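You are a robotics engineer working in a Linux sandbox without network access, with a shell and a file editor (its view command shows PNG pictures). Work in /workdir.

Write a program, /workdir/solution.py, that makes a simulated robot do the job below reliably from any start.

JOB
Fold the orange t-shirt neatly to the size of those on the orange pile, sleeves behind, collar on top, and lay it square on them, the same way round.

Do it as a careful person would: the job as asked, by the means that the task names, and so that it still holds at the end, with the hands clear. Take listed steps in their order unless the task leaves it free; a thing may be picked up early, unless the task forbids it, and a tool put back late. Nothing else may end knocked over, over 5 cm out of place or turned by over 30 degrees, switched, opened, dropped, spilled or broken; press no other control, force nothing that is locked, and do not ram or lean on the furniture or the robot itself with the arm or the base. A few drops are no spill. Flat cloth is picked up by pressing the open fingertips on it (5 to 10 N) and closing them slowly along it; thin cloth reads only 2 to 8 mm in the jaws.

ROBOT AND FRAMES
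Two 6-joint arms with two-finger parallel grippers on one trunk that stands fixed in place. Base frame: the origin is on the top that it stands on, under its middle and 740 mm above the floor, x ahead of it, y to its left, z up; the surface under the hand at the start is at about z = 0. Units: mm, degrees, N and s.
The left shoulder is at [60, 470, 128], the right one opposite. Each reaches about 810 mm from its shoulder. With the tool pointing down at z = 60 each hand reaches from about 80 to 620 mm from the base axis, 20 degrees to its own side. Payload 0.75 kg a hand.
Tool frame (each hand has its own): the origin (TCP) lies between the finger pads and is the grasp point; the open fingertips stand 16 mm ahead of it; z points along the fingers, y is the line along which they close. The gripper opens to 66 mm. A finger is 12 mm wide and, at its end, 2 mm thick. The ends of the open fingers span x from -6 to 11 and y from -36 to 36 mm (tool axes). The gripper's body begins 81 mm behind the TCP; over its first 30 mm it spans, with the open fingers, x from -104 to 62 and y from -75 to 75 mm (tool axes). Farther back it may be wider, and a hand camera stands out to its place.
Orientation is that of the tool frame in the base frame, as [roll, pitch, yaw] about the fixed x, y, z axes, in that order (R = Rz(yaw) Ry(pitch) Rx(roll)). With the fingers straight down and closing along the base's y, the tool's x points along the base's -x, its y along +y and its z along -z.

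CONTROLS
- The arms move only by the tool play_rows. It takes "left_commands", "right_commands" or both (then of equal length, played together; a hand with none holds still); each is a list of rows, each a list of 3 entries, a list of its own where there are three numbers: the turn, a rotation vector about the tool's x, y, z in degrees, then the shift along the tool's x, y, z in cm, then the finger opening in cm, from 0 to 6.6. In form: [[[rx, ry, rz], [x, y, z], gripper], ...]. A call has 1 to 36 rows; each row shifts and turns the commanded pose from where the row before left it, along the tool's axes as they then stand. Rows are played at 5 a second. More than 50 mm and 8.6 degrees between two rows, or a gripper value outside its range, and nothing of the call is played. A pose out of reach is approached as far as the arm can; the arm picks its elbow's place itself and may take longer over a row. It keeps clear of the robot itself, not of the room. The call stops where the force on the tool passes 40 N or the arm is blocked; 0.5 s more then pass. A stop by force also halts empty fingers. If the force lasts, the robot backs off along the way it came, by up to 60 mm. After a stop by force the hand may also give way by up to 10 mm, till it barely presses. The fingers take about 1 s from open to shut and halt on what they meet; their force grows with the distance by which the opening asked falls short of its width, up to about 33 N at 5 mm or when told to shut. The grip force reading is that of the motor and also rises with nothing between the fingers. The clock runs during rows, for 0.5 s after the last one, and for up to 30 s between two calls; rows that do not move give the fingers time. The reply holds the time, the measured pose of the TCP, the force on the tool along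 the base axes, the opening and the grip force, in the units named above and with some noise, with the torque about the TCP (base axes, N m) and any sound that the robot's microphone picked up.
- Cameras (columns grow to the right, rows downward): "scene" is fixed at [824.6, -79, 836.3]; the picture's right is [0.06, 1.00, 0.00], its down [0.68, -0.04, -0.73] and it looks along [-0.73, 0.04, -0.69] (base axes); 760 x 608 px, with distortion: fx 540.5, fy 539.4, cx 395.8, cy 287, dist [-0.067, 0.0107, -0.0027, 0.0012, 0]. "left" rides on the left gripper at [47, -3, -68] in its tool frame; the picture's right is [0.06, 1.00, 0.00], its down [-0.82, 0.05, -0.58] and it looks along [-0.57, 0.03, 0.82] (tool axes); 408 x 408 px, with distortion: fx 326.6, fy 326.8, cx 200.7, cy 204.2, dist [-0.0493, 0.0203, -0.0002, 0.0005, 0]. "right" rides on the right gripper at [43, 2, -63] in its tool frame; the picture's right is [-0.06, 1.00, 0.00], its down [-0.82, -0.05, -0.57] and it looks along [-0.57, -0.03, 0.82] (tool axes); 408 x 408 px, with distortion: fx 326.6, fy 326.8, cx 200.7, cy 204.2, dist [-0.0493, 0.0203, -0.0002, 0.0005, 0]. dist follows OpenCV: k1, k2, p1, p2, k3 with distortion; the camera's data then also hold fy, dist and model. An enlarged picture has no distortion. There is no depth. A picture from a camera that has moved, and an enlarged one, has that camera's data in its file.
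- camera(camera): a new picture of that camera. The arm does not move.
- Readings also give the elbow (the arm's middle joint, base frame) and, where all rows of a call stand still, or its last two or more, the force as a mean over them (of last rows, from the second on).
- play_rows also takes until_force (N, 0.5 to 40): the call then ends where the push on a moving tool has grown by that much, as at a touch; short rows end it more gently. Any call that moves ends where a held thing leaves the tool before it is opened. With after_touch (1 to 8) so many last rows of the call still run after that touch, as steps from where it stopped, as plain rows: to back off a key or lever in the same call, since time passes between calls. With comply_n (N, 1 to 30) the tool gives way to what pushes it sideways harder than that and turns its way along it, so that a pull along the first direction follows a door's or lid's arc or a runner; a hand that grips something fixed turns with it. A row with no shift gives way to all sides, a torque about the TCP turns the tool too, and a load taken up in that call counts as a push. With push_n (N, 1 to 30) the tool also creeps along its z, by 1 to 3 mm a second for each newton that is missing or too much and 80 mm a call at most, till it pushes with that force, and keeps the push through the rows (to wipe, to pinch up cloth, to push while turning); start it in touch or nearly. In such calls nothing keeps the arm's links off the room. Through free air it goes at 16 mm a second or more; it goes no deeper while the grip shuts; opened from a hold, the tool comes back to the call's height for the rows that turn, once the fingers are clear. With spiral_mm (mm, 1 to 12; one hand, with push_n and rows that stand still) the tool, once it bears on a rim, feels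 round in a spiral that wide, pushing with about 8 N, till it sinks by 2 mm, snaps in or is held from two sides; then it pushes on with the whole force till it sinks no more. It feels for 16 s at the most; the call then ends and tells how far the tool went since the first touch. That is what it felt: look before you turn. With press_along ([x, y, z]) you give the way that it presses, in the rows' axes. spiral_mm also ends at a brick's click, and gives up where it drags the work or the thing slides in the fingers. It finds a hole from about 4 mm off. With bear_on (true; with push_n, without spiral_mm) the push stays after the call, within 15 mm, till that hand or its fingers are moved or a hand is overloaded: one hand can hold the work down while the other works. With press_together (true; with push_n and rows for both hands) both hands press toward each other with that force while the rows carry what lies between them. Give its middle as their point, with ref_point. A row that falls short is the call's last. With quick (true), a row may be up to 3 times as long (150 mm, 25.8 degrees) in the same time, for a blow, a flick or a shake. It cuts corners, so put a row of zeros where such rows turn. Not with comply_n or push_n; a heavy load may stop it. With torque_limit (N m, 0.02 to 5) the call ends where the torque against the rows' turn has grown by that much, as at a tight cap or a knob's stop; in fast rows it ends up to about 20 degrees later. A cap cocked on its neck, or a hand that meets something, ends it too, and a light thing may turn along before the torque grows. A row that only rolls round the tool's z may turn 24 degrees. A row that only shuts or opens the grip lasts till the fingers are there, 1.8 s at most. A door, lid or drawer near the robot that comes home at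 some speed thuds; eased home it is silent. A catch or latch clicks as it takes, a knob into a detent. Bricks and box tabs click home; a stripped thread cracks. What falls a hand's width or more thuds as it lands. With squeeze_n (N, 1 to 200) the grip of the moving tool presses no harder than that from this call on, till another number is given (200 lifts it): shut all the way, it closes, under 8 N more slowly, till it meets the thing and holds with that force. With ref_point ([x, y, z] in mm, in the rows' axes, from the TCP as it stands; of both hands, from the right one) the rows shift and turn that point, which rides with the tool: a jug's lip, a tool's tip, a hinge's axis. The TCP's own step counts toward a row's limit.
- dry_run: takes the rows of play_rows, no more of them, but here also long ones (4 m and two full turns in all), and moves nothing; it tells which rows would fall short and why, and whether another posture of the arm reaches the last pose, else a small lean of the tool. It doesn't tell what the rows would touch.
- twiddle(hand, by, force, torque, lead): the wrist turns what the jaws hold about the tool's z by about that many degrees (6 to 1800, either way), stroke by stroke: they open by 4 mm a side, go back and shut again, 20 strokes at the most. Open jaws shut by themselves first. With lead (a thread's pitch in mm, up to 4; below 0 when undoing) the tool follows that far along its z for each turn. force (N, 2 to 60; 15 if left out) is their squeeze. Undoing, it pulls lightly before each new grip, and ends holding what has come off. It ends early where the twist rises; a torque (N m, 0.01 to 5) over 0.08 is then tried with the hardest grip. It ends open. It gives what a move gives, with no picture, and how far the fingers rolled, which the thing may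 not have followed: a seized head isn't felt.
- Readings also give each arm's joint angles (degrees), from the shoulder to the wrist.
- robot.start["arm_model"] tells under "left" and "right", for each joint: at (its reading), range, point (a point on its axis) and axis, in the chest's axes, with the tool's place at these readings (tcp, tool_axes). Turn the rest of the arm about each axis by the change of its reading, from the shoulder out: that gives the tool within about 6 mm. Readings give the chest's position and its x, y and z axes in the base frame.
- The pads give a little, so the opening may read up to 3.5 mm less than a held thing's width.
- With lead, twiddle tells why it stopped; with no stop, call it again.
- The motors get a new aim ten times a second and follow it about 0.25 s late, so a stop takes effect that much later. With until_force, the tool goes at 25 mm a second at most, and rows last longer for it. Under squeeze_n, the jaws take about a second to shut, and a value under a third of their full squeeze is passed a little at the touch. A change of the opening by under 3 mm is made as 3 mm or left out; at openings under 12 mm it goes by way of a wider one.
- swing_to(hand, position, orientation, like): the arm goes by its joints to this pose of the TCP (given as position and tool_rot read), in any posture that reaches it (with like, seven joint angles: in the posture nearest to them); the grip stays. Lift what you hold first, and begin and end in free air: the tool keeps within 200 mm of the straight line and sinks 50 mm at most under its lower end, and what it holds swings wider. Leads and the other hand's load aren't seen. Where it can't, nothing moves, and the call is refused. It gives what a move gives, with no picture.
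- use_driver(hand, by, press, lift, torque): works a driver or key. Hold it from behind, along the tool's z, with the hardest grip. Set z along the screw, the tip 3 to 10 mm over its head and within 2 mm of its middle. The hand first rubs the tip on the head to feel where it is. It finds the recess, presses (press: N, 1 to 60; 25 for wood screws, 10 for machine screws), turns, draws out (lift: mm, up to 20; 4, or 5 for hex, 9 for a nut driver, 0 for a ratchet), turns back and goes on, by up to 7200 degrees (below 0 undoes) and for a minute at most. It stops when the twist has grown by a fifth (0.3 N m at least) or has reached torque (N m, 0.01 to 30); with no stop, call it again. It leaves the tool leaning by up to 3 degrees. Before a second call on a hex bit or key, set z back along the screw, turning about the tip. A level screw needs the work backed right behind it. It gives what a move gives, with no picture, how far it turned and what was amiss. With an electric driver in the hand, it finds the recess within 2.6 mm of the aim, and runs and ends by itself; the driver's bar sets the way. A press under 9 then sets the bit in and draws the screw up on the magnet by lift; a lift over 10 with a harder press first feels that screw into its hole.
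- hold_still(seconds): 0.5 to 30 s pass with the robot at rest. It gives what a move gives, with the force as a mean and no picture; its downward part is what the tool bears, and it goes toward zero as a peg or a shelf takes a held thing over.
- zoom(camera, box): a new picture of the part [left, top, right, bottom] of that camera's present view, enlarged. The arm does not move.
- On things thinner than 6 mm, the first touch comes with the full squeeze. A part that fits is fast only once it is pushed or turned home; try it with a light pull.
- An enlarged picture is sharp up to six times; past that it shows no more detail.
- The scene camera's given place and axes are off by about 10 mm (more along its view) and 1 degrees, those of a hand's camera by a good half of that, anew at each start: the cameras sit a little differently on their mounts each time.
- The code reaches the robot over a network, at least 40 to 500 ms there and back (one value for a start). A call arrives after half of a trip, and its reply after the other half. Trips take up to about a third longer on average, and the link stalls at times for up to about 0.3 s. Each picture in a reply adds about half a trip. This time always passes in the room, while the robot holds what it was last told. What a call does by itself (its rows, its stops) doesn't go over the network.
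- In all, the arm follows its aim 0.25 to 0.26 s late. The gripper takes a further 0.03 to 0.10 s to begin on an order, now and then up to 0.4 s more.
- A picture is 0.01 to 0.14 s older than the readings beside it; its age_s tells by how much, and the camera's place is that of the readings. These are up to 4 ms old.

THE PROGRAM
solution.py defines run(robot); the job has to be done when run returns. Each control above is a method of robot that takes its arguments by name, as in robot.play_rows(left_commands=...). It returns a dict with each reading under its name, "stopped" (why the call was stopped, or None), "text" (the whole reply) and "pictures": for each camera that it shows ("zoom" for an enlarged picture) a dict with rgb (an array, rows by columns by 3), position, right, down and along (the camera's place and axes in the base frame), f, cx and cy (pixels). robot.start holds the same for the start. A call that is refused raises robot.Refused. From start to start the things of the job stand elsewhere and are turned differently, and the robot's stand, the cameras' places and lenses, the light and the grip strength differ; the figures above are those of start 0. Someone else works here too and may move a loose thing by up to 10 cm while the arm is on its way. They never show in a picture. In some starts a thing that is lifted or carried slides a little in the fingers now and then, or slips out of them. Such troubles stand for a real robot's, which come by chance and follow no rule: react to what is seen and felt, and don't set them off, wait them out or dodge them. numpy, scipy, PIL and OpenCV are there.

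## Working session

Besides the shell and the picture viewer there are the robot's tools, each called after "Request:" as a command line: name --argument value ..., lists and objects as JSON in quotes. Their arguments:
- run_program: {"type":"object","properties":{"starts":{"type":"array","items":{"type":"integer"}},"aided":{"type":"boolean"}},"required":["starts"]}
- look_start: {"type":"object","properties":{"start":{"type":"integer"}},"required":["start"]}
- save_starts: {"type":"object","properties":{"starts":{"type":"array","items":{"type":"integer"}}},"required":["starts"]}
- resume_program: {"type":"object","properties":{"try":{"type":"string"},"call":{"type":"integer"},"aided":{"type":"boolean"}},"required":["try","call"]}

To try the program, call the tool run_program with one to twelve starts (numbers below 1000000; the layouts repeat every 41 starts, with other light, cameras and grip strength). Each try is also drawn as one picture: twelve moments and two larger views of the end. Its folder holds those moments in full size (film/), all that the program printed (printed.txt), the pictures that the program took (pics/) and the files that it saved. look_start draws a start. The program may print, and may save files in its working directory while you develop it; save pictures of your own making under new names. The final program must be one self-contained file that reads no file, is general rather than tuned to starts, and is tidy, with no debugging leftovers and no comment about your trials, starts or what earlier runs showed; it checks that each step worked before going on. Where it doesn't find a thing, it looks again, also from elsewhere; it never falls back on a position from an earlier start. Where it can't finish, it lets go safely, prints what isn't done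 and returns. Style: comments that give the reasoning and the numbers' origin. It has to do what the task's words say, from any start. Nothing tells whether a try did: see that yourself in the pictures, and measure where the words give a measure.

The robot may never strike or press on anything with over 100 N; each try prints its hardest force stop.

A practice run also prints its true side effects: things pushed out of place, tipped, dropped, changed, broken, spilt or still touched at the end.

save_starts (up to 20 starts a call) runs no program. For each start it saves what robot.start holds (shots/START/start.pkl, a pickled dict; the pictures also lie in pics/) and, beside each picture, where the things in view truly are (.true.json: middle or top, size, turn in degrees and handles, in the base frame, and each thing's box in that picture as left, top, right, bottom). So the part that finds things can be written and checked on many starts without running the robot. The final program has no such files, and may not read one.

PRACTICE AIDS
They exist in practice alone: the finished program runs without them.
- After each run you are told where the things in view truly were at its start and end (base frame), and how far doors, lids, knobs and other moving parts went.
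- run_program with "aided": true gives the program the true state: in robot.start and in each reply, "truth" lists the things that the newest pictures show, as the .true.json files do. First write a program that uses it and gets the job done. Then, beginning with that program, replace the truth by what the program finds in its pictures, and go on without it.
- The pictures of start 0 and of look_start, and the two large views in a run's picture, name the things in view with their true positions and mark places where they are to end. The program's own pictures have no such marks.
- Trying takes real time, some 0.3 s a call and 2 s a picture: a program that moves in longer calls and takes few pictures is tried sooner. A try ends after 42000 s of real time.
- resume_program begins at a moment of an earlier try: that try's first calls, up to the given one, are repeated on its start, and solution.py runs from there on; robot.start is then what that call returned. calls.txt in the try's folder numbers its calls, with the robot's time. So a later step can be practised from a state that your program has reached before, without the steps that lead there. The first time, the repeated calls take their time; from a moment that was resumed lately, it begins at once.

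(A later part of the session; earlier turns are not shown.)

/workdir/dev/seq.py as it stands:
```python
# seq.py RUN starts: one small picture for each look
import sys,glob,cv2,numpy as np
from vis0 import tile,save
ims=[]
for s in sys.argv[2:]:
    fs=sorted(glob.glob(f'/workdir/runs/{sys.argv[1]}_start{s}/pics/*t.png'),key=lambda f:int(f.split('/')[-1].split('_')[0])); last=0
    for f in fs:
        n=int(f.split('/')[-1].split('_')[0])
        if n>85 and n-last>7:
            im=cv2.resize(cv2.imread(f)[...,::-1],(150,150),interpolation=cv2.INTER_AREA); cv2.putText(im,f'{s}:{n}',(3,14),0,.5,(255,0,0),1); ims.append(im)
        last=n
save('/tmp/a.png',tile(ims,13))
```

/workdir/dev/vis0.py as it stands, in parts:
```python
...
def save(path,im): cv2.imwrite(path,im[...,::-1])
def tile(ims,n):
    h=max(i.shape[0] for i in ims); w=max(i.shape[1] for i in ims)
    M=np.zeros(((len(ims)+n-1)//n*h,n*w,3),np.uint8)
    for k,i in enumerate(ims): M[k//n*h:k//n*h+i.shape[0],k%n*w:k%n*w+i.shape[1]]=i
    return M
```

View /workdir/runs/051_start268/film.png

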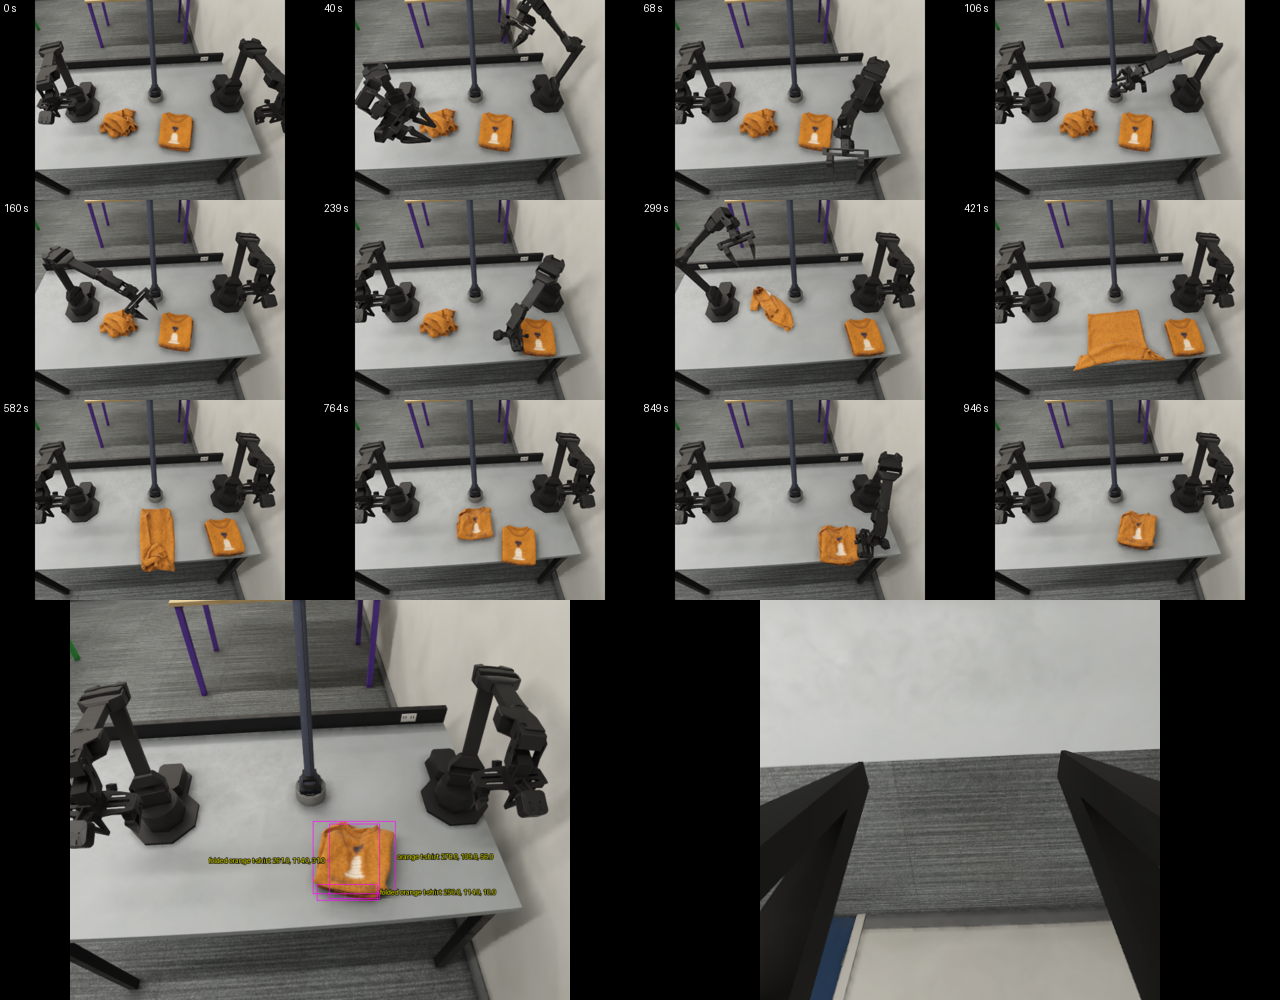

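```bash
cd /workdir/dev; cat > t59.py <<'EOF'
import sys,glob,cv2,numpy as np
from vis0 import tile,save
ims=[]
for s in sys.argv[2:]:
    fs=sorted(glob.glob(f'/workdir/runs/{sys.argv[1]}_start{s}/pics/*t.png'),key=lambda f:int(f.split('/')[-1].split('_')[0]))[-5:]
    for f in fs:
        im=cv2.imread(f)[...,::-1].copy(); cv2.putText(im,s+':'+f.split('/')[-1][:-4],(3,14),0,.5,(255,0,0),1); ims.append(im)
save('/tmp/a.png',tile(ims,5))
EOF
python t59.py 051 261 263 268; cat m.py
```

```text
# ---------------------------------------------------------------------------
# The job
# ---------------------------------------------------------------------------

PILE_TOP = 42.0                    # two shirts, pressed flat
FOLDED_Z, FOLDED_TOP = 15.0, 36.0  # the height of a folded shirt's outline, and of its top
FLAT_ENOUGH = 24.0                 # mm of flaws that the folds hide
SIZE_MM, STRAY_MM = 20.0, 14.0     # the job allows 25 mm for size and edges and 15 for what sticks out
ASKEW = 8.0                        # degrees at which the shirt's corners are SIZE_MM off the pile's
LOPSIDED = 4.8                     # degrees off square at which one end of the fold stands out by STRAY_MM
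PLEATED = 0.33                     # with this much of the print hidden there is a pleat; two looks differ by half of it
ROUNDED = 3.0                      # seen from above, the pile's rounded edges make it this much too small
HOME_MM, HOME_DEGREES = 20.0, 9.0  # the pile is back in its place; well inside what the job allows
WORN = {'hem': 4, 'across': 3, 'cuffs': 3, 'front': 2, 'ends': 4, 'apex': 3, 'missed': 3}  # lays of a kind in vain
PILE_SPARE = 220.0                 # the table goes on this far beyond the middle of a pile
ROUNDS, GRIPS = 6, 70              # how often the folding is begun, and cloth is gripped, at the most


class GiveUp(Exception):
    """The job cannot be finished."""


class Misfolded(Exception):
    """The shirt has to be spread anew."""


class Job:
    def __init__(self, robot):
        self.arms = Arms(robot)
        self.eyes = Eyes(robot, self.arms)
        self.folds = Folds()
        self.pile = self.room = self.far_edge = None
        self.home = None               # where the pile lay before it was first pushed
        self.table = self.mask = None  # the newest map of the shirt, and where it covers the table, if it does
        self.grips_left = GRIPS
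        self.looks = 0  #D

    # --- Finding things

    def survey(self):
        """A map of all the table in front of the robot."""
        x, y = GRID[..., 0], GRID[..., 1]
        front = (x > 0) & (x < 700) & (np.abs(y) < 520) & (TO_ROBOT > 30)
        self.arms.go_park()
        table = TableMap([self.eyes.take('scene')], z=FEATURE_Z)
        return self.eyes.fill(table, lambda seen: front | grown(seen.orange, 30), 8)

    def calibrate(self):
        """Finds the joints' and cameras' errors from many views of the cloth, then the pile and the
        table's edge. Returns the shirt's outline."""
        for seed in range(4):
            table = self.survey()
            centres = [middle_of(mask) for mask in pieces(table.orange, neck=35)]
            views = list(table.views)
            for hand in HANDS if centres else ():
                self.arms.go_park(other(hand))
                views += self.eyes.varied_views(hand, centres, 9 + 2 * seed, 7 * seed)
            pairs = matched_rays(views, centres)
            if not pairs:
                continue
            errors, gaps = fit_errors(views, pairs)
            log('calibrated', len(gaps), np.median(gaps), errors)  #D
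            # A good fit has thousands of pairs of rays, which meet within a millimetre.
            if len(gaps) < 600 or np.median(gaps) > 1.5:
                continue
            self.eyes.errors = errors
            self.arms.offset = {hand: errors[hand][:6] for hand in HANDS}
            views = [view.correct(errors) for view in views]
            pile, others = find_pile(TableMap(views, z=FEATURE_Z))
            if pile and others:
                self.far_edge = TableMap(views, z=0.0).far_edge()
                pile.top = PILE_TOP
                self.set_pile(pile)
                return outline(others[0])
        raise GiveUp('the pile and the loose shirt were not both found')

    def set_pile(self, pile):
        if self.home is None:
            FREE_Y[:] = np.percentile([*FREE_Y, pile.centre[1] + np.sign(pile.centre[1]) * (PILE_SPARE + WALL_GAP)],
                                      [0, 100])
        self.pile, self.room = pile, Room(pile, self.far_edge)
        log('pile', pile.pose, '%.0f x %.0f' % (pile.width, pile.length), 'edge', self.far_edge, self.true_pile())  #D
    #D
    def true_pile(self):  #D
        return [np.array([*t['centre'][:2], wrap(t['yaw'] + 90.0)]) for t in self.arms.reply.get('truth', []) if 'folded' in t['name']]  #D

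    def see_stack(self, expected, shirt=None):
        """The stack that is nearest to where it is expected, its map and its mask. shirt: a mask to leave out."""
        near = polygon_mask(expected.corners(margin=30))
        off_shirt = np.ones_like(near) if shirt is None else ~grown(shirt, 8)
        self.arms.go_park()
        table = TableMap(z=expected.top - 10)
        for region, squarest in ((near, 0.7), (self.room.to_edge > 0, 0.7), (near, 0.0)):
            self.eyes.fill(table, lambda seen: (region | grown(seen.orange & off_shirt, 20)) & (TO_ROBOT > 20), 4)
            found = [mask for mask in pieces(table.orange & off_shirt, neck=35) if squareness(mask) > squarest]
            if found:
                self.note('pile', table, centre=expected.centre)  #D
                mask = closed(min(found, key=lambda mask: distance(middle_of(mask), expected.centre)))
                shown = print_place(table, mask)
                return Stack.around(mask, shown[1] if shown else expected.up, expected.top), table, mask
        raise GiveUp('the pile is not to be seen')

    def measure_pile(self, expected):
        """Finds the pile anew, from straight above; a push or someone else may have moved it."""
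        seen = self.see_stack(expected, self.mask)[0]
        log('  seen', seen.pose, '%.0f x %.0f' % (seen.width, seen.length), 'expected', expected.pose)  #D
        self.set_pile(seen if self.home is None else expected.at(seen.pose))
    #D
    def note(self, tag, table, **more):  #D
        self.looks += 1  #D
        dump('look%02d' % self.looks, dict(views=[v.__dict__ for v in table.views], pile=self.pile.__dict__, home=self.home and self.home.__dict__, free=FREE_Y, edge=self.far_edge, errors=self.eyes.errors, truth=self.arms.reply.get('truth'), commanded=self.arms.commanded, clock=self.arms.reply['clock'], marks=getattr(self, 'marks', []), tag=tag, z=table.z, **more))  #D
        log('LOOK', self.looks, tag, len(table.views), 't', self.arms.reply['clock'], time.strftime('%H:%M'), [(t['centre'], t.get('top_z'), t.get('lies_open')) for t in self.arms.reply.get('truth', []) if 'neck' in t])  #D

    def find_shirt(self, expected, z=CLOTH_Z):
        """Maps the shirt, which is expected round these points of the table. Tells whether it was seen."""
        near = grown(hull_of(expected), 20)
        off_pile = ~polygon_mask(self.pile.corners(margin=14))
        free = (self.room.to_things > 10) & (self.room.to_edge > -40)
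        self.arms.go_park()
        table = TableMap(z=z, pile=self.pile)
        for region in (near, free):
            self.eyes.fill(table, lambda seen: free & (region | grown(seen.orange & off_pile, 30)), 6)
            if found := pieces(table.orange & off_pile):
                self.table, self.mask = table, found[0]
                self.note(getattr(self, 'tag', ''), table)  #D
                return True
        return False

    def pile_strayed(self):
        """Cloth along most of a side of the pile may be the pile itself, moved by someone. Tells whether it is."""
        beside = polygon_mask(self.pile.corners(margin=30)) & ~polygon_mask(self.pile.corners(margin=14))
        if area(beside & self.table.orange) < 1600:
            return False
        seen = self.see_stack(self.pile)[0]
        log('  STRAYED?', seen.pose, seen.width, seen.length)  #D
        alike = max(abs(seen.width - self.pile.width), abs(seen.length - self.pile.length)) < 15
        if not alike or distance(seen.corners(), self.pile.corners()).max() < 15:
            return False
        self.set_pile(self.pile.at(seen.pose))
        return True

    def look(self, expected, z=CLOTH_Z):
        if not self.find_shirt(expected, z) or (self.pile_strayed() and not self.find_shirt(expected, z)):
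            raise GiveUp('the shirt is not to be seen')

    # --- Handling

    def attempt(self, moves, carry):
        """Runs moves, which grip, carry and let go; lets go whatever happens. Tells whether all went as planned."""
        self.grips_left -= 1
        if self.grips_left < 0:
            raise GiveUp('too many tries')
        log('CARRY', self.tag, '%.2f' % carry.strain, {h: (w[0, :4], w[-1, :4]) for h, w in carry.ways.items()})  #D
        self.marks = [w[i, :2] for w in carry.ways.values() for i in (0, -1)]  #D
        try:
            moves(self.arms, carry)
            return True
        except Blocked:
            log('BLOCKED', sys.exception())  #D
            release(self.arms, list(carry.paths), min(carry.opening - 16, 40))
            return False

    def carry_out(self, carry, z=CLOTH_Z):
        """Pinches, carries, lets go and looks."""
        done = self.attempt(pinch_and_carry, carry)
        self.look(carry.footprint if done and carry.footprint is not None else outline(self.mask), z)
        return done

    # --- The pile

    def slide_pile(self, arrived, plan_haul, most):
        """Pushes the pile, and looks after each push, until arrived(pile). Tells whether it did."""
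        haul = None
        for _ in range(most):
            if arrived(self.pile):
                return True
            self.home = self.home or self.pile
            t0 = time.time()  #D
            haul = haul or plan_haul()
            carry = haul.next_push(self.pile)
            log('PUSH', carry and list(carry.paths), '%.1f s' % (time.time() - t0))  #D
            if carry is None:
                return False
            try:
                push(self.arms, carry)
            except Blocked:
                log('BLOCKED', sys.exception())  #D
                let_go(self.arms, list(carry.paths), FULLY_OPEN)
            self.measure_pile(self.pile.at(carry.leads_to))
        return arrived(self.pile)

    def off_home(self, poses):
        """Below 1 where the pile is back in its place."""
        return np.maximum(distance(poses[..., :2], self.home.centre) / HOME_MM,
                          np.abs(wrap(poses[..., 2] - self.home.pose[2])) / HOME_DEGREES)

    def haul_home(self, pile, shirt=None):
        return Haul(self.room, pile, shirt, lambda poses: np.where(self.off_home(poses) < 0.9, self.off_home(poses), np.inf))

    def haul_to(self, stack):
        """To where the folded shirt can be laid on the pile, with the way home in mind."""
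        home = self.haul_home(self.pile.raised(FOLDED_TOP))
        return Haul(self.room, self.pile, stack,
                    lambda poses: transfer_costs(stack, self.pile, poses) + home.remaining(poses) / 2)

    def make_room(self):
        """Slides the pile off the place where the shirt is to lie flat."""
        place = fold_place(self.room)
        to_shirt = signed_distance(hull_of(place.unfolded(PATTERN)))

        def gaps(poses):
            return map_value(to_shirt, placed(self.pile.rim(), poses[..., :2], directions_of(poses[..., 2]))).min(-1)

        def haul_aside():
            onward = self.haul_to(folded_at(place, self.pile))
            return Haul(self.room, self.pile, box_round(self.mask), lambda poses: np.where(
                gaps(poses) > 24, onward.remaining(poses) + np.maximum(60 - gaps(poses), 0) / 40, np.inf))

        self.slide_pile(lambda pile: gaps(pile.pose) > 14, haul_aside, most=8)

    def return_pile(self):
        if self.home is None:
            return
        self.slide_pile(lambda pile: self.off_home(pile.pose) < 1.25,
                        lambda: self.haul_home(self.pile, box_round(self.mask)), most=26)
        log('  HOME', '%.2f' % self.off_home(self.pile.pose), self.home.pose, self.pile.pose)  #D
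        if self.off_home(self.pile.pose) > 2:
            raise GiveUp('the pile is not back in its place')
        seen, _, mask = self.see_stack(self.pile, self.mask)
        log('  END %.0f x %.0f sticks %.0f' % (seen.width, seen.length, sticking_out(seen, mask)))  #D
        if (max(seen.width - self.pile.width, seen.length - self.pile.length) > 2 * SIZE_MM
                or sticking_out(seen, mask) > STRAY_MM):
            raise GiveUp('the shirts of the pile do not lie square on each other')

    # --- Spreading

    def spread(self):
        """Lays the shirt out until it is flat, front down and where it can be folded. Returns how it lies."""
        last, kinds = None, []
        while True:
            self.make_room()
            marks = [middle_of(mark) if area(mark) > least else None
                     for mark, least in zip(print_marks(self.table, self.mask), (400, 150))]
            kind = kinds[-1] if kinds else None
            if kind == 'hem':
                place = fold_place(self.room)
                flat = tracked(fit_lie(self.mask, [[*place.origin, place.angle]], self.far_edge),
                               self.mask, (1, -1), self.far_edge)
                log('  flat? flaws %.0f' % flaws(flat, self.mask, self.far_edge), flat.unfolded(np.zeros(2)), flat.angle, marks)  #D
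                if marks[0] is not None:
                    last.side = -last.side
                elif flaws(flat, self.mask, self.far_edge) < FLAT_ENOUGH:
                    return flat
            # What has been tried again and again is left out, so that the shirt gets hung up anew.
            worn = {each for each, most in WORN.items() if kinds.count(each) >= most}
            carry = None
            if not worn:
                lie = self.folds.lie(self.mask)
                front = facing(lie, marks, kind in ('cuffs', 'hem', 'across'))
                log('  area %.0f match %.2f front %d marks %s' % (area(self.mask) / 1000, lie.match, front, marks))  #D
                # What two lays by the hem have not smoothed is a fold in the hem itself.
                by_hem = kinds[-2:] != ['hem', 'hem']
                if by_hem and kind in ('hem', 'across'):
                    carry = self.lay_by_hem(self.hem_again(last), last.side)
                if not carry and lie.match > 0.84:
                    corners = by_hem and self.corner_grips(lie, [(HEM, HEM_GRIP, 1), (HEM, HEM_GRIP, -1)], within=60)
                    carry = self.lay_by_hem(corners, front) or self.lay_by_cuffs(lie, front) or self.lay_by_diagonal(lie)
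                if not carry and kind == 'ends':
                    carry = self.lay_by_apex()
                if not carry and kinds:
                    carry = self.lay_by_ends()
            if not carry:
                carry, kinds = self.hang(last if kind == 'hang' else None), []
            self.tag = carry.kind  #D
            kinds.append(carry.kind if self.carry_out(carry) else 'missed')
            last = carry

    def hem_again(self, last):
        """The grips at the hem's corners, which the last lay has left on top and in front; None if they are not there."""
< truncated lines 282-283 >
...ed[::-1]):
            aside = unit(released - opposite)
            outward = unit(last.direction + aside)
            corner = corner_near(self.mask, released + 24 * outward, outward)
            if distance(corner, released) > 70:
                return None
            grips.append(corner - HEM_GRIP[0] * last.direction - (HEM - HEM_GRIP)[1] * aside)
        return grips

    def lay_by_hem(self, grips, side):
        """side: toward which side of the grips' line the hands must lead for the front to end down."""
        if not grips:
            return None
        lays = Lays(self.room, grips, 2 * HEM_GRIP[1] + 6, HEM_DROP, (side,), HEM_OPENING)
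        return named('hem', lays.onto(fold_place(self.room))) or named('across', lays.crosswise())

    def corner_grips(self, lie, corners, within=np.inf):
        """The grips at two corners of the pattern, each given as (corner, grip, side); None unless both
        lie free and are seen within so many mm of their places."""
        found = [corner_grip(lie, self.mask, mirrored(corner, side), mirrored(grip, side)) for corner, grip, side in corners]
        free = all(lie.is_free(mirrored(corner, side)) for corner, _, side in corners)
        return [grip for grip, _ in found] if free and all(off < within for _, off in found) else None

    def lay_by_cuffs(self, lie, front):
        """Hung by its cuffs, the shirt lets its hem's corners fall free."""
        cuffs = self.corner_grips(lie, [(CUFF_TOP, CUFF_GRIP, 1), (CUFF_TOP, CUFF_GRIP, -1)])
        if cuffs is None:
            return None
        # Where a cuff is folded back onto its shoulder, the end of that fold is the better grip.
        ends = [tip_near(self.mask, end)[0] for end in farthest_pair(self.mask)]
        choices = [[cuff] + [end for end in ends if distance(end, cuff) < 130] for cuff in cuffs]
        cuffs = max(product(*choices), key=lambda pair: min(lie.span(pair), 400))
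        span = min(lie.span(cuffs), 2 * CUFF_GRIP[1]) - 4
        carry = named('cuffs', Lays(self.room, cuffs, span, CUFF_DROP, (-front,)).anywhere(hem_turn=0))
        if carry and carry.strain < CROWDED:
            return carry
        # Front up is the second choice, since the next lay then leaves the hem's very edge turned over.
        return easiest([carry, named('front', Lays(self.room, cuffs, span, CUFF_DROP, (front,)).anywhere(hem_turn=180))])

    def lay_by_diagonal(self, lie):
        """A hem corner and the far cuff bring the other cuff out."""
        for side in () if nearly_flat(self.mask) else (1, -1):
            ends = self.corner_grips(lie, [(HEM, CORNER_GRIP, side), (CUFF_TOP, CUFF_GRIP, -side)])
            if carry := ends and Lays(self.room, ends, 480.0, ENDS_DROP).anywhere():
                return named('ends', carry)
        return None

    def lay_by_ends(self):
        """Laid in a line, the shirt has a hem corner at one end and the far cuff at the other."""
        ends = farthest_pair(self.mask)
        if distance(*ends) < 455 or nearly_flat(self.mask):
            return None
        grips = [tip_near(self.mask, end)[0] for end in ends]
        apart_now = distance(*grips)
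        return named('ends', Lays(self.room, grips, max(min(apart_now + 35, 485), apart_now + 5), ENDS_DROP).anywhere())

    def lay_by_apex(self):
        """Laid by its ends, the shirt is a triangle. The hem runs from the more pointed end to the apex."""
        pointed, blunt = sorted(farthest_pair(self.mask), key=lambda end: area(self.mask & (distance(GRID, end) < 110)))
        points = outline(self.mask)
        points = points[np.abs(distance(points, pointed) - 270) < 70]
        if not len(points) or nearly_flat(self.mask):
            return None
        heights = np.abs((points - pointed) @ left_of(unit(blunt - pointed)))
        if heights.max() < 110:
            return None
        apex = points[heights.argmax()]
        # A sleeve often lies on the apex itself, so the hem is pinched a little short of it.
        grips = [tip_near(self.mask, pointed)[0], tip_near(self.mask, apex + 22 * unit(pointed - apex), 24.0)[0]]
        apart_now = distance(*grips)
        return named('apex', Lays(self.room, grips, np.clip(270, apart_now + 5, apart_now + 35), HEM_DROP).anywhere())

    def hang(self, last):
        """Hangs the shirt up by what stands out most; after such a lay that is the end that trailed."""
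        points = outline(self.mask)[::4]
        points = points[self.room.can_pinch(points.T)]
        away_from = next(iter(last.ways.values()))[-1, :2] if last else middle_of(self.mask)
        tried = []
        for point in points[np.argsort(-distance(points, away_from))]:
            if all(distance(point, earlier) > 50 for earlier in tried):
                tried.append(point)
                if carry := plan_line(self.room, *tip_near(self.mask, point)):
                    return named('hang', carry)
        raise GiveUp('the shirt is out of reach')

    # --- Folding

    def fold_side(self, lie, side, open_sides, shift):
        """Folds one side onto the back, shift farther out than usual. Returns the Lie, which may have moved."""
        def line_at(x):
            return self.pile.width / 2 - SIDE_INSET + shift - HEM_TAPER * (SLEEVE_X - x) / (SLEEVE_X - HEM_BITE)

        for _ in range(5):
            corner = lie.unfolded(np.array([120.0, side * min(side_edges(lie, self.mask, side, [120])[0] - 25, 130)]))
            hem_x = 120 - edge_at(self.mask, corner, -lie.up) + HEM_BITE
            stations = np.r_[np.arange(hem_x - 12, 235, 12), np.arange(245.0, 360, 12)]
            over = side_edges(lie, self.mask, side, stations) - line_at(stations) - np.where(stations < 150, 8, 0)
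            if not open_sides:
                # A strip that has been drawn aside as a whole does not stick out.
                over -= np.clip(line_at(stations) - side_edges(lie, self.mask, -side, stations), 0, 25)
            log('  side', side, 'hem_x %.0f' % hem_x, lie.unfolded(np.zeros(2)), '%.1f' % lie.angle, 'over', over.round())  #D
            grips = []
            for part, usual in ((stations < 240, hem_x), (stations > 240, SLEEVE_X)):
                if over[part].max() > STICKS_OUT:
                    x = (usual if np.interp(usual, stations, over) > 0.6 * over[part].max()
                         else stations[part][over[part].argmax()])
                    reach = side_edges(lie, self.mask, side, [x])[0]
                    # A small flap springs back unless it is taken well over.
                    grips.append((x, reach, min(2 * line_at(x) + SIDE_LOOP - max(reach, HEM[1] * (reach > 130)),
                                                reach - 65)))
            if not grips:
                return lie
            carry = plan_side_fold(lie, side, grips, self.pile) or plan_side_fold(lie, side, grips[-1:], self.pile)
            if carry is None:
                break
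            self.tag = 'side%+d' % side  #D
            log('  grips', np.array(grips))  #D
            self.carry_out(carry)
            lie = tracked(lie, self.mask, open_sides, self.far_edge)
        raise Misfolded

    def fold(self, lie):
        """Folds both sides onto the back and the collar's half over the hem."""
        # A fold draws the shirt toward its side, so the side that is nearer to the middle goes first.
        first = -1 if lie.unfolded(np.zeros(2))[1] > 0 else 1
        lie = self.fold_side(lie, first, (-first,), 0.0)
        narrow = self.pile.width / 2 - SIDE_INSET - np.median(side_edges(lie, self.mask, first, [250, 280, 310, 340]))
        lie = self.fold_side(lie, -first, (), np.clip(0.7 * narrow, -10, 10))
        self.fold_across(self.draw_in(along_strip(lie, self.mask)))

    def draw_in(self, lie):
        """On a shallow table the shoulders hang over the edge, where they cannot be pinched."""
        overhang = lie.unfolded(np.array([SHOULDER_X, 0.0]))[0] - self.far_edge
        if overhang < 4:
            return lie
        for spare in EDGE_GAP * np.array([2, 2, 3, 4]):
            carry = plan_draw_in(lie, self.mask, overhang + spare, self.pile)
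            if carry is None:
                break
            self.tag = 'draw'  #D
            log('  overhang %.0f' % overhang)  #D
            self.carry_out(carry)
            end = shoulder_edges(lie, self.mask).mean(0)
            if lie.unfolded(end)[0] - self.far_edge < 4:
                return tracked(Lie(*(lie.origin + (end[0] - SHOULDER_X) * lie.up), lie.angle), self.mask, (), self.far_edge)
            lie = along_strip(lie, self.mask)
        raise Misfolded

    def fold_across(self, lie):
        for _ in range(3):
            lie = along_strip(lie, self.mask)
            edges = shoulder_edges(lie, self.mask)
            log('  shoulders', edges[:, 0], lie.unfolded(np.zeros(2)), '%.1f' % lie.angle, *[side_edges(lie, self.mask, s, [50, 120, 190, 250, 300, 350, 390]) for s in (1, -1)], edges[:, 1])  #D
            # What stands out beyond the other shoulder is the collar's tip, too thin to hold.
            on_table = (self.far_edge - EDGE_GAP - lie.unfolded(np.zeros(2))[0]) / lie.up[0]
            edges[:, 0] = np.minimum(edges[:, 0], min(edges[:, 0].min() + 10, on_table))
            carry = edges[:, 0].min() > SHOULDER_X - 40 and plan_cross_fold(lie, edges, self.pile)
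            if not carry:
                break
            self.tag = 'cross'  #D
            carry.footprint = folded_at(lie, self.pile).corners()
            if self.carry_out(carry, FOLDED_Z):
                return
        raise Misfolded

    def folded_shirt(self, lenience):
        """The folded shirt, if it is neat: square, of the pile's size, the print in its middle, the collar smooth."""
        self.mask = closed(self.mask)
        stack = printed_stack(self.table, self.mask)
        if stack is None:
            raise Misfolded
        chest = print_place(self.table, self.mask)[0]
        along, off_middle = stack.local(chest)
        # A smooth neckline dips about 11 mm below the collar's tips; a puckered one, twice that.
        dip = stack.length / 2 - along - edge_at(self.mask, chest, stack.up)
        misfit = np.array([stack.width - self.pile.width, stack.length - self.pile.length]) - ROUNDED
        flaw = max(np.abs([*misfit, off_middle, dip]).max() / SIZE_MM, sticking_out(stack, self.mask) / STRAY_MM,
                   fold_slant(stack, self.mask) / LOPSIDED)
        log('  dip %.0f slant %.1f' % (dip, fold_slant(stack, self.mask)), 'dark from collar end %.0f' % (stack.length / 2 - stack.local(middle_of(print_marks(self.table, self.mask)[1]))[0]))  #D
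        log('  folded %.0f x %.0f sticks %.0f square %.2f flaw %.2f' % (stack.width, stack.length, sticking_out(stack, self.mask), squareness(self.mask), flaw), stack.pose, 'print', stack.local(print_place(self.table, self.mask)[0]))  #D
        planned = folded_at(fold_place(self.room), self.pile)
        if flaw > lenience or distance(stack.corners(), planned.corners()).max() > 100:
            raise Misfolded
        stack.top = FOLDED_TOP
        return stack

    # --- Onto the pile

    def put_on_pile(self, stack, lenience):
        """Brings the pile within reach and lays the folded shirt on it. Tells whether it lies well there."""
        def planned(pile):
            return pile.gaps(pile.pose, stack) > 12 and plan_transfer(stack, self.mask, pile)

        self.measure_pile(self.pile)
        self.slide_pile(planned, partial(self.haul_to, stack), most=14)
        carry, middle, whole_print = planned(self.pile), middle_of(self.mask), print_area(self.table, self.mask)
        if not carry:
            raise Misfolded
        self.tag = 'again'  #D
        self.look(stack.corners(), FOLDED_Z)
        log('  moved', middle_of(closed(self.mask)) - middle, 'gap %.0f' % self.pile.gaps(self.pile.pose, stack))  #D
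        if distance(middle_of(closed(self.mask)), middle) > 9:
            return False
        self.tag = 'transfer'  #D
        done = self.attempt(transfer, carry)
        if done:
            pat(self.arms, self.pile)
        higher = self.pile.raised(FOLDED_TOP)
        laid, table, mask = self.see_stack(higher)
        edges = np.abs(self.pile.local(laid.centre)) + np.abs([laid.length - higher.length, laid.width - higher.width]) / 2
        hidden = 1 - print_area(table, mask) / whole_print
        flaw = max(edges.max() / (SIZE_MM + ROUNDED), sticking_out(laid, mask) / STRAY_MM,
                   abs(wrap(laid.pose[2] - higher.pose[2])) / ASKEW, hidden / PLEATED)
        log('  hidden %.2f' % hidden)  #D
        log('  LAID flaw %.2f %.0f x %.0f sticks %.0f' % (flaw, laid.width, laid.length, sticking_out(laid, mask)), self.pile.local(laid.centre), '%.1f' % wrap(laid.pose[2] - higher.pose[2]))  #D
        if done and flaw < lenience:
            self.mask = None
            self.set_pile(higher.at(laid.pose))
            return True
        self.home = self.home or self.pile
        if done or not self.find_shirt(np.vstack([stack.corners(), outline(mask)]), FOLDED_Z):
            self.take_off_pile()
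        self.measure_pile(self.pile)
        return False

    def take_off_pile(self):
        """Lifts the shirt off the pile by a shoulder, and lays it on the table."""
        for side in (1, -1):
            shoulder = self.pile.point(np.array([self.pile.length / 2 - 45, side * 50.0]))
            if carry := plan_line(self.room, shoulder, heading(self.pile.up) + 90, self.pile.top + 8):
                self.tag = 'off'  #D
                self.attempt(pinch_and_carry, carry)
                if self.find_shirt(carry.footprint):
                    return
        self.mask = None
        raise GiveUp('the shirt does not lie neatly on the pile')

    def fold_onto_pile(self):
        self.look(self.calibrate())
        self.measure_pile(self.pile)
        if fold_place(self.room).unfolded(np.array([SLEEVE_X, 0.0]))[0] > self.far_edge - EDGE_GAP:
            raise GiveUp('the table is too shallow to lay the shirt flat in front of the robot')
        # In the last round a nearly neat shirt on the pile is better than none.
        for lenience in [1.0] * (ROUNDS - 1) + [1.5]:
            with suppress(Misfolded):
                self.fold(self.spread())
                while not self.put_on_pile(self.folded_shirt(lenience), lenience):
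                    continue
                if lenience > 1:
                    print('The shirt is on the pile, but may not be quite neat.')
                return
            log('MISFOLDED')  #D
        raise GiveUp('the shirt would not fold neatly')


def named(kind, carry):
    if carry:
        carry.kind = kind
    return carry


def run(robot):
    job = Job(robot)
    for step in (job.fold_onto_pile, job.return_pile):
        try:
            step()
        except GiveUp as reason:
            log('GIVE UP', reason)  #D
            print('Not done:', reason)
    job.arms.go_park()
```

View /tmp/a.png

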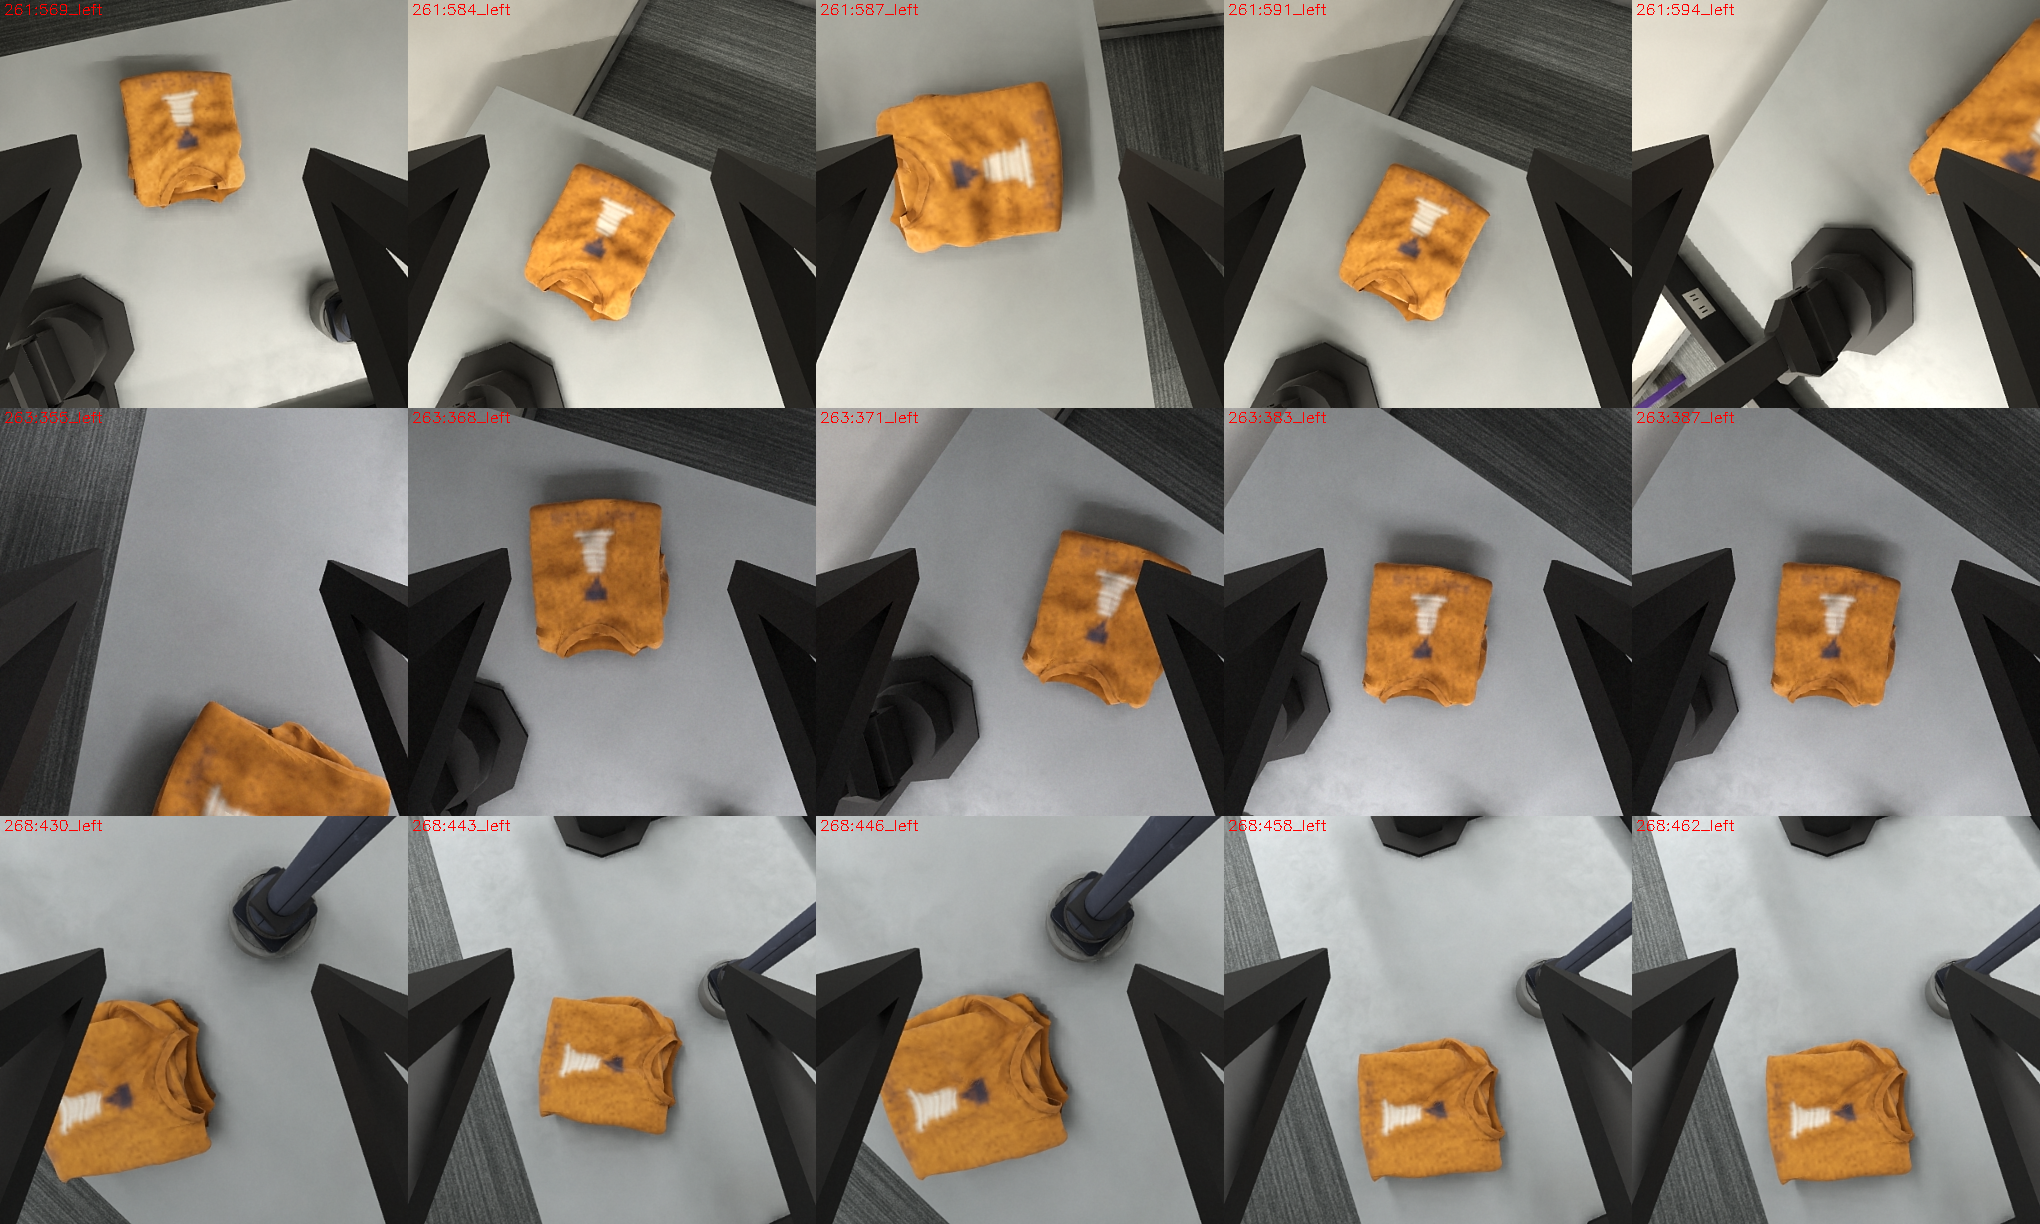

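```bash
cd /workdir/dev; cat p.py; cat raw.py; cat d.py; python seq.py 051 263 268
```

```text
# ---------------------------------------------------------------------------
# The pile
# ---------------------------------------------------------------------------

SMALLEST_GARMENT = 12000.0  # mm^2 of table that even a tight heap covers


def pieces(mask, neck=0):
    """The mask's garments, largest first, holes filled and parted where thinner than twice neck."""
    mask = ndimage.binary_fill_holes(mask)
    cores, _ = ndimage.label(grown(mask, -neck) if neck else mask)
    nearest = ndimage.distance_transform_edt(cores == 0, return_distances=False, return_indices=True)
    owner = cores[tuple(nearest)] * mask
    found = []
    for number in np.nonzero(np.bincount(owner.ravel())[1:] * CELL**2 > SMALLEST_GARMENT)[0] + 1:
        found.append(largest(owner == number))
    return sorted(found, key=area, reverse=True)


def middle_of(mask):
    return GRID[mask].mean(0).astype(float)


def largest(mask):
    parts, _ = ndimage.label(mask)
    return parts == 1 + np.argmax(np.bincount(parts.ravel(), minlength=2)[1:])


def closed(mask):
    """The mask without the notch that the print cuts into it where it runs over a fold."""
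    return ndimage.binary_fill_holes(grown(grown(mask, 40), -40))


def print_marks(table, mask):
    """The light and the dark part of the print on a garment."""
    inner = grown(mask, -6) & table.known & ~table.orange
    red, blue = table.colour[..., 0], table.colour[..., 2]
    cloth_red = np.median(red[mask & table.orange])
    return [largest(grown(grown(inner & part, -2), 2)) for part in (blue > 0.7 * cloth_red, red < 0.7 * cloth_red)]


def print_area(table, mask):
    return sum(area(mark) for mark in print_marks(table, mask))


def print_place(table, mask):
    """The print's middle and its direction, from the light part to the dark one, or None."""
    light, dark = print_marks(table, mask)
    if area(light) < 400 or area(dark) < 100:
        return None
    return (middle_of(light) + middle_of(dark)) / 2, unit(middle_of(dark) - middle_of(light))


class Stack:
    """A folded shirt or a pile of them: a box with its collar toward up."""

    def __init__(self, centre, up, width, length, top):
        self.centre, self.up, self.width, self.length, self.top = centre, up, width, length, top

    @classmethod
    def around(cls, mask, up, top):
        """The box round a mask, squared to its long sides, which run roughly along up."""
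        points = outline(mask)
        for _ in range(2):
            along, across = ((points - middle_of(mask)) @ np.array([up, left_of(up)]).T).T
            middle = np.abs(along) < 0.33 * np.ptp(along)
            slopes = [np.polyfit(along[middle & side], across[middle & side], 1)[0] for side in (across > 0, across < 0)]
            up = unit(up + np.mean(slopes) * left_of(up))
        axes = np.array([up, left_of(up)])
        local = points @ axes.T
        low, high = np.percentile(local, [1, 99], axis=0)
        sides = local[np.abs(local[:, 0] - (low + high)[0] / 2) < 0.38 * (high - low)[0], 1]
        low[1], high[1] = (np.median(sides[beyond]) for beyond in (sides < sides.mean(), sides > sides.mean()))
        return cls((low + high) / 2 @ axes, up, (high - low)[1], (high - low)[0], top)

    def point(self, local):
        return self.centre + local @ np.array([self.up, left_of(self.up)])

    def local(self, points):
        return (points - self.centre) @ np.array([self.up, left_of(self.up)]).T

    def corners(self, margin=0.0):
        reach = np.array([self.up * (self.length / 2 + margin), left_of(self.up) * (self.width / 2 + margin)])
        return self.centre + np.array([[1, 1], [1, -1], [-1, -1], [-1, 1]]) @ reach

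    def rim(self):
        """Points all round it, in its own axes."""
        steps = np.array([step for step in product(np.linspace(-1, 1, 5), repeat=2) if 1 in np.abs(step)])
        return steps * (self.length / 2, self.width / 2)

    def gaps(self, poses, box):
        """How far it would be from another box, at each of many poses: the widest gap along a side's normal."""
        cos, sin = np.abs(toward(poses[..., 2] - box.pose[2]))
        offsets = poses[..., :2] - box.centre
        gaps = []
        for angle, one, another in ((poses[..., 2], self, box), (box.pose[2], box, self)):
            along, across = (np.abs((offsets * directions_of(angle + quarter)).sum(-1)) for quarter in (0, 90))
            gaps += [along - (one.length + cos * another.length + sin * another.width) / 2,
                     across - (one.width + sin * another.length + cos * another.width) / 2]
        return np.max(gaps, 0)

    def box(self, margin):
        return np.vstack([lifted(self.corners(margin), z) for z in (0.0, self.top)])

    @property
    def pose(self):
        return np.r_[self.centre, heading(self.up)]

    def at(self, pose):
        return Stack(pose[:2], toward(pose[2]), self.width, self.length, self.top)

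    def raised(self, by):
        return Stack(self.centre, self.up, self.width, self.length, self.top + by)


def hull_of(points):
    return polygon_mask(cv2.convexHull(np.float32(points))[:, 0])


def box_round(mask, top=75.0):
    """The smallest box round a garment, as high as a heap; None if there is no mask."""
    if mask is None:
        return None
    centre, (length, width), angle = cv2.minAreaRect(outline(mask).astype(np.float32))
    return Stack(np.array(centre), toward(angle), width, length, top)


def squareness(mask):
    return area(mask) / np.prod(cv2.minAreaRect(outline(mask).astype(np.float32))[1])


def printed_stack(table, mask):
    """The folded shirt that mask shows, or None. The print's dark part lies nearer to the collar."""
    found = print_place(table, mask)
    return Stack.around(mask, found[1], table.z) if found and squareness(mask) > 0.8 else None


def sticking_out(stack, mask):
    return (np.abs(stack.local(outline(mask))) - (stack.length / 2, stack.width / 2)).max()


def fold_slant(stack, mask):
    """By how many degrees the edge opposite the collar is off square to the sides."""
    along, across = stack.local(outline(mask)).T
    fold = (along < 0) & (np.abs(across) < 0.38 * stack.width)
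    return abs(np.degrees(np.polyfit(across[fold], along[fold], 1)[0]))


def find_pile(table):
    """The pile and the other garments on a map."""
    garments = sorted(pieces(table.orange, neck=35), key=squareness, reverse=True)
    for number, mask in enumerate(garments):
        if pile := printed_stack(table, mask):
            return pile, garments[:number] + garments[number + 1:]
    return None, garments
# raw.py RUN_startS first last [cols] : raw hand pictures by call number
import sys,glob,cv2,numpy as np
sys.path.insert(0,'/workdir/dev')
from vis0 import tile,save
fs=sorted(glob.glob(f'/workdir/runs/{sys.argv[1]}/pics/*t.png'),key=lambda f:int(f.split('/')[-1].split('_')[0])); ims=[]
for f in fs:
    n=int(f.split('/')[-1].split('_')[0])
    if int(sys.argv[2])<=n<=int(sys.argv[3]):
        im=cv2.imread(f)[...,::-1].copy(); im=np.clip(im*float(sys.argv[5] if len(sys.argv)>5 else 1),0,255).astype(np.uint8); cv2.putText(im,f.split('/')[-1][:-4],(3,16),0,.6,(255,0,0),2); ims.append(im)
save('/tmp/a.png',tile(ims,int(sys.argv[4])))
# offline helpers
import sys,os
os.chdir('/tmp')
exec(''.join(open('/workdir/dev/'+f).read() for f in os.environ.get('MODS','k.py v.py c.py y.py p.py s.py a.py g.py f.py u.py w.py m.py').split()))
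sys.path.insert(0,'/workdir/dev')
from vis0 import tile,save
def mkview(d):
    v=View.__new__(View); v.__dict__.update(d); return v
def show(im):
    "map image -> picture with +x up, +y left"
    im=np.asarray(im)
    if im.dtype==bool: im=im*255
    im=np.clip(im,0,255).astype(np.uint8)
    if im.ndim==2: im=np.dstack([im]*3)
    return np.ascontiguousarray(im[::-1,::-1])
def px(p):
    p=np.asarray(p,float); return np.stack([GRID.shape[1]-1-(p[...,1]-MAP_Y[0])/CELL,GRID.shape[0]-1-(p[...,0]-MAP_X[0])/CELL],-1)
def ipx(p): return tuple(int(round(v)) for v in px(p))
```

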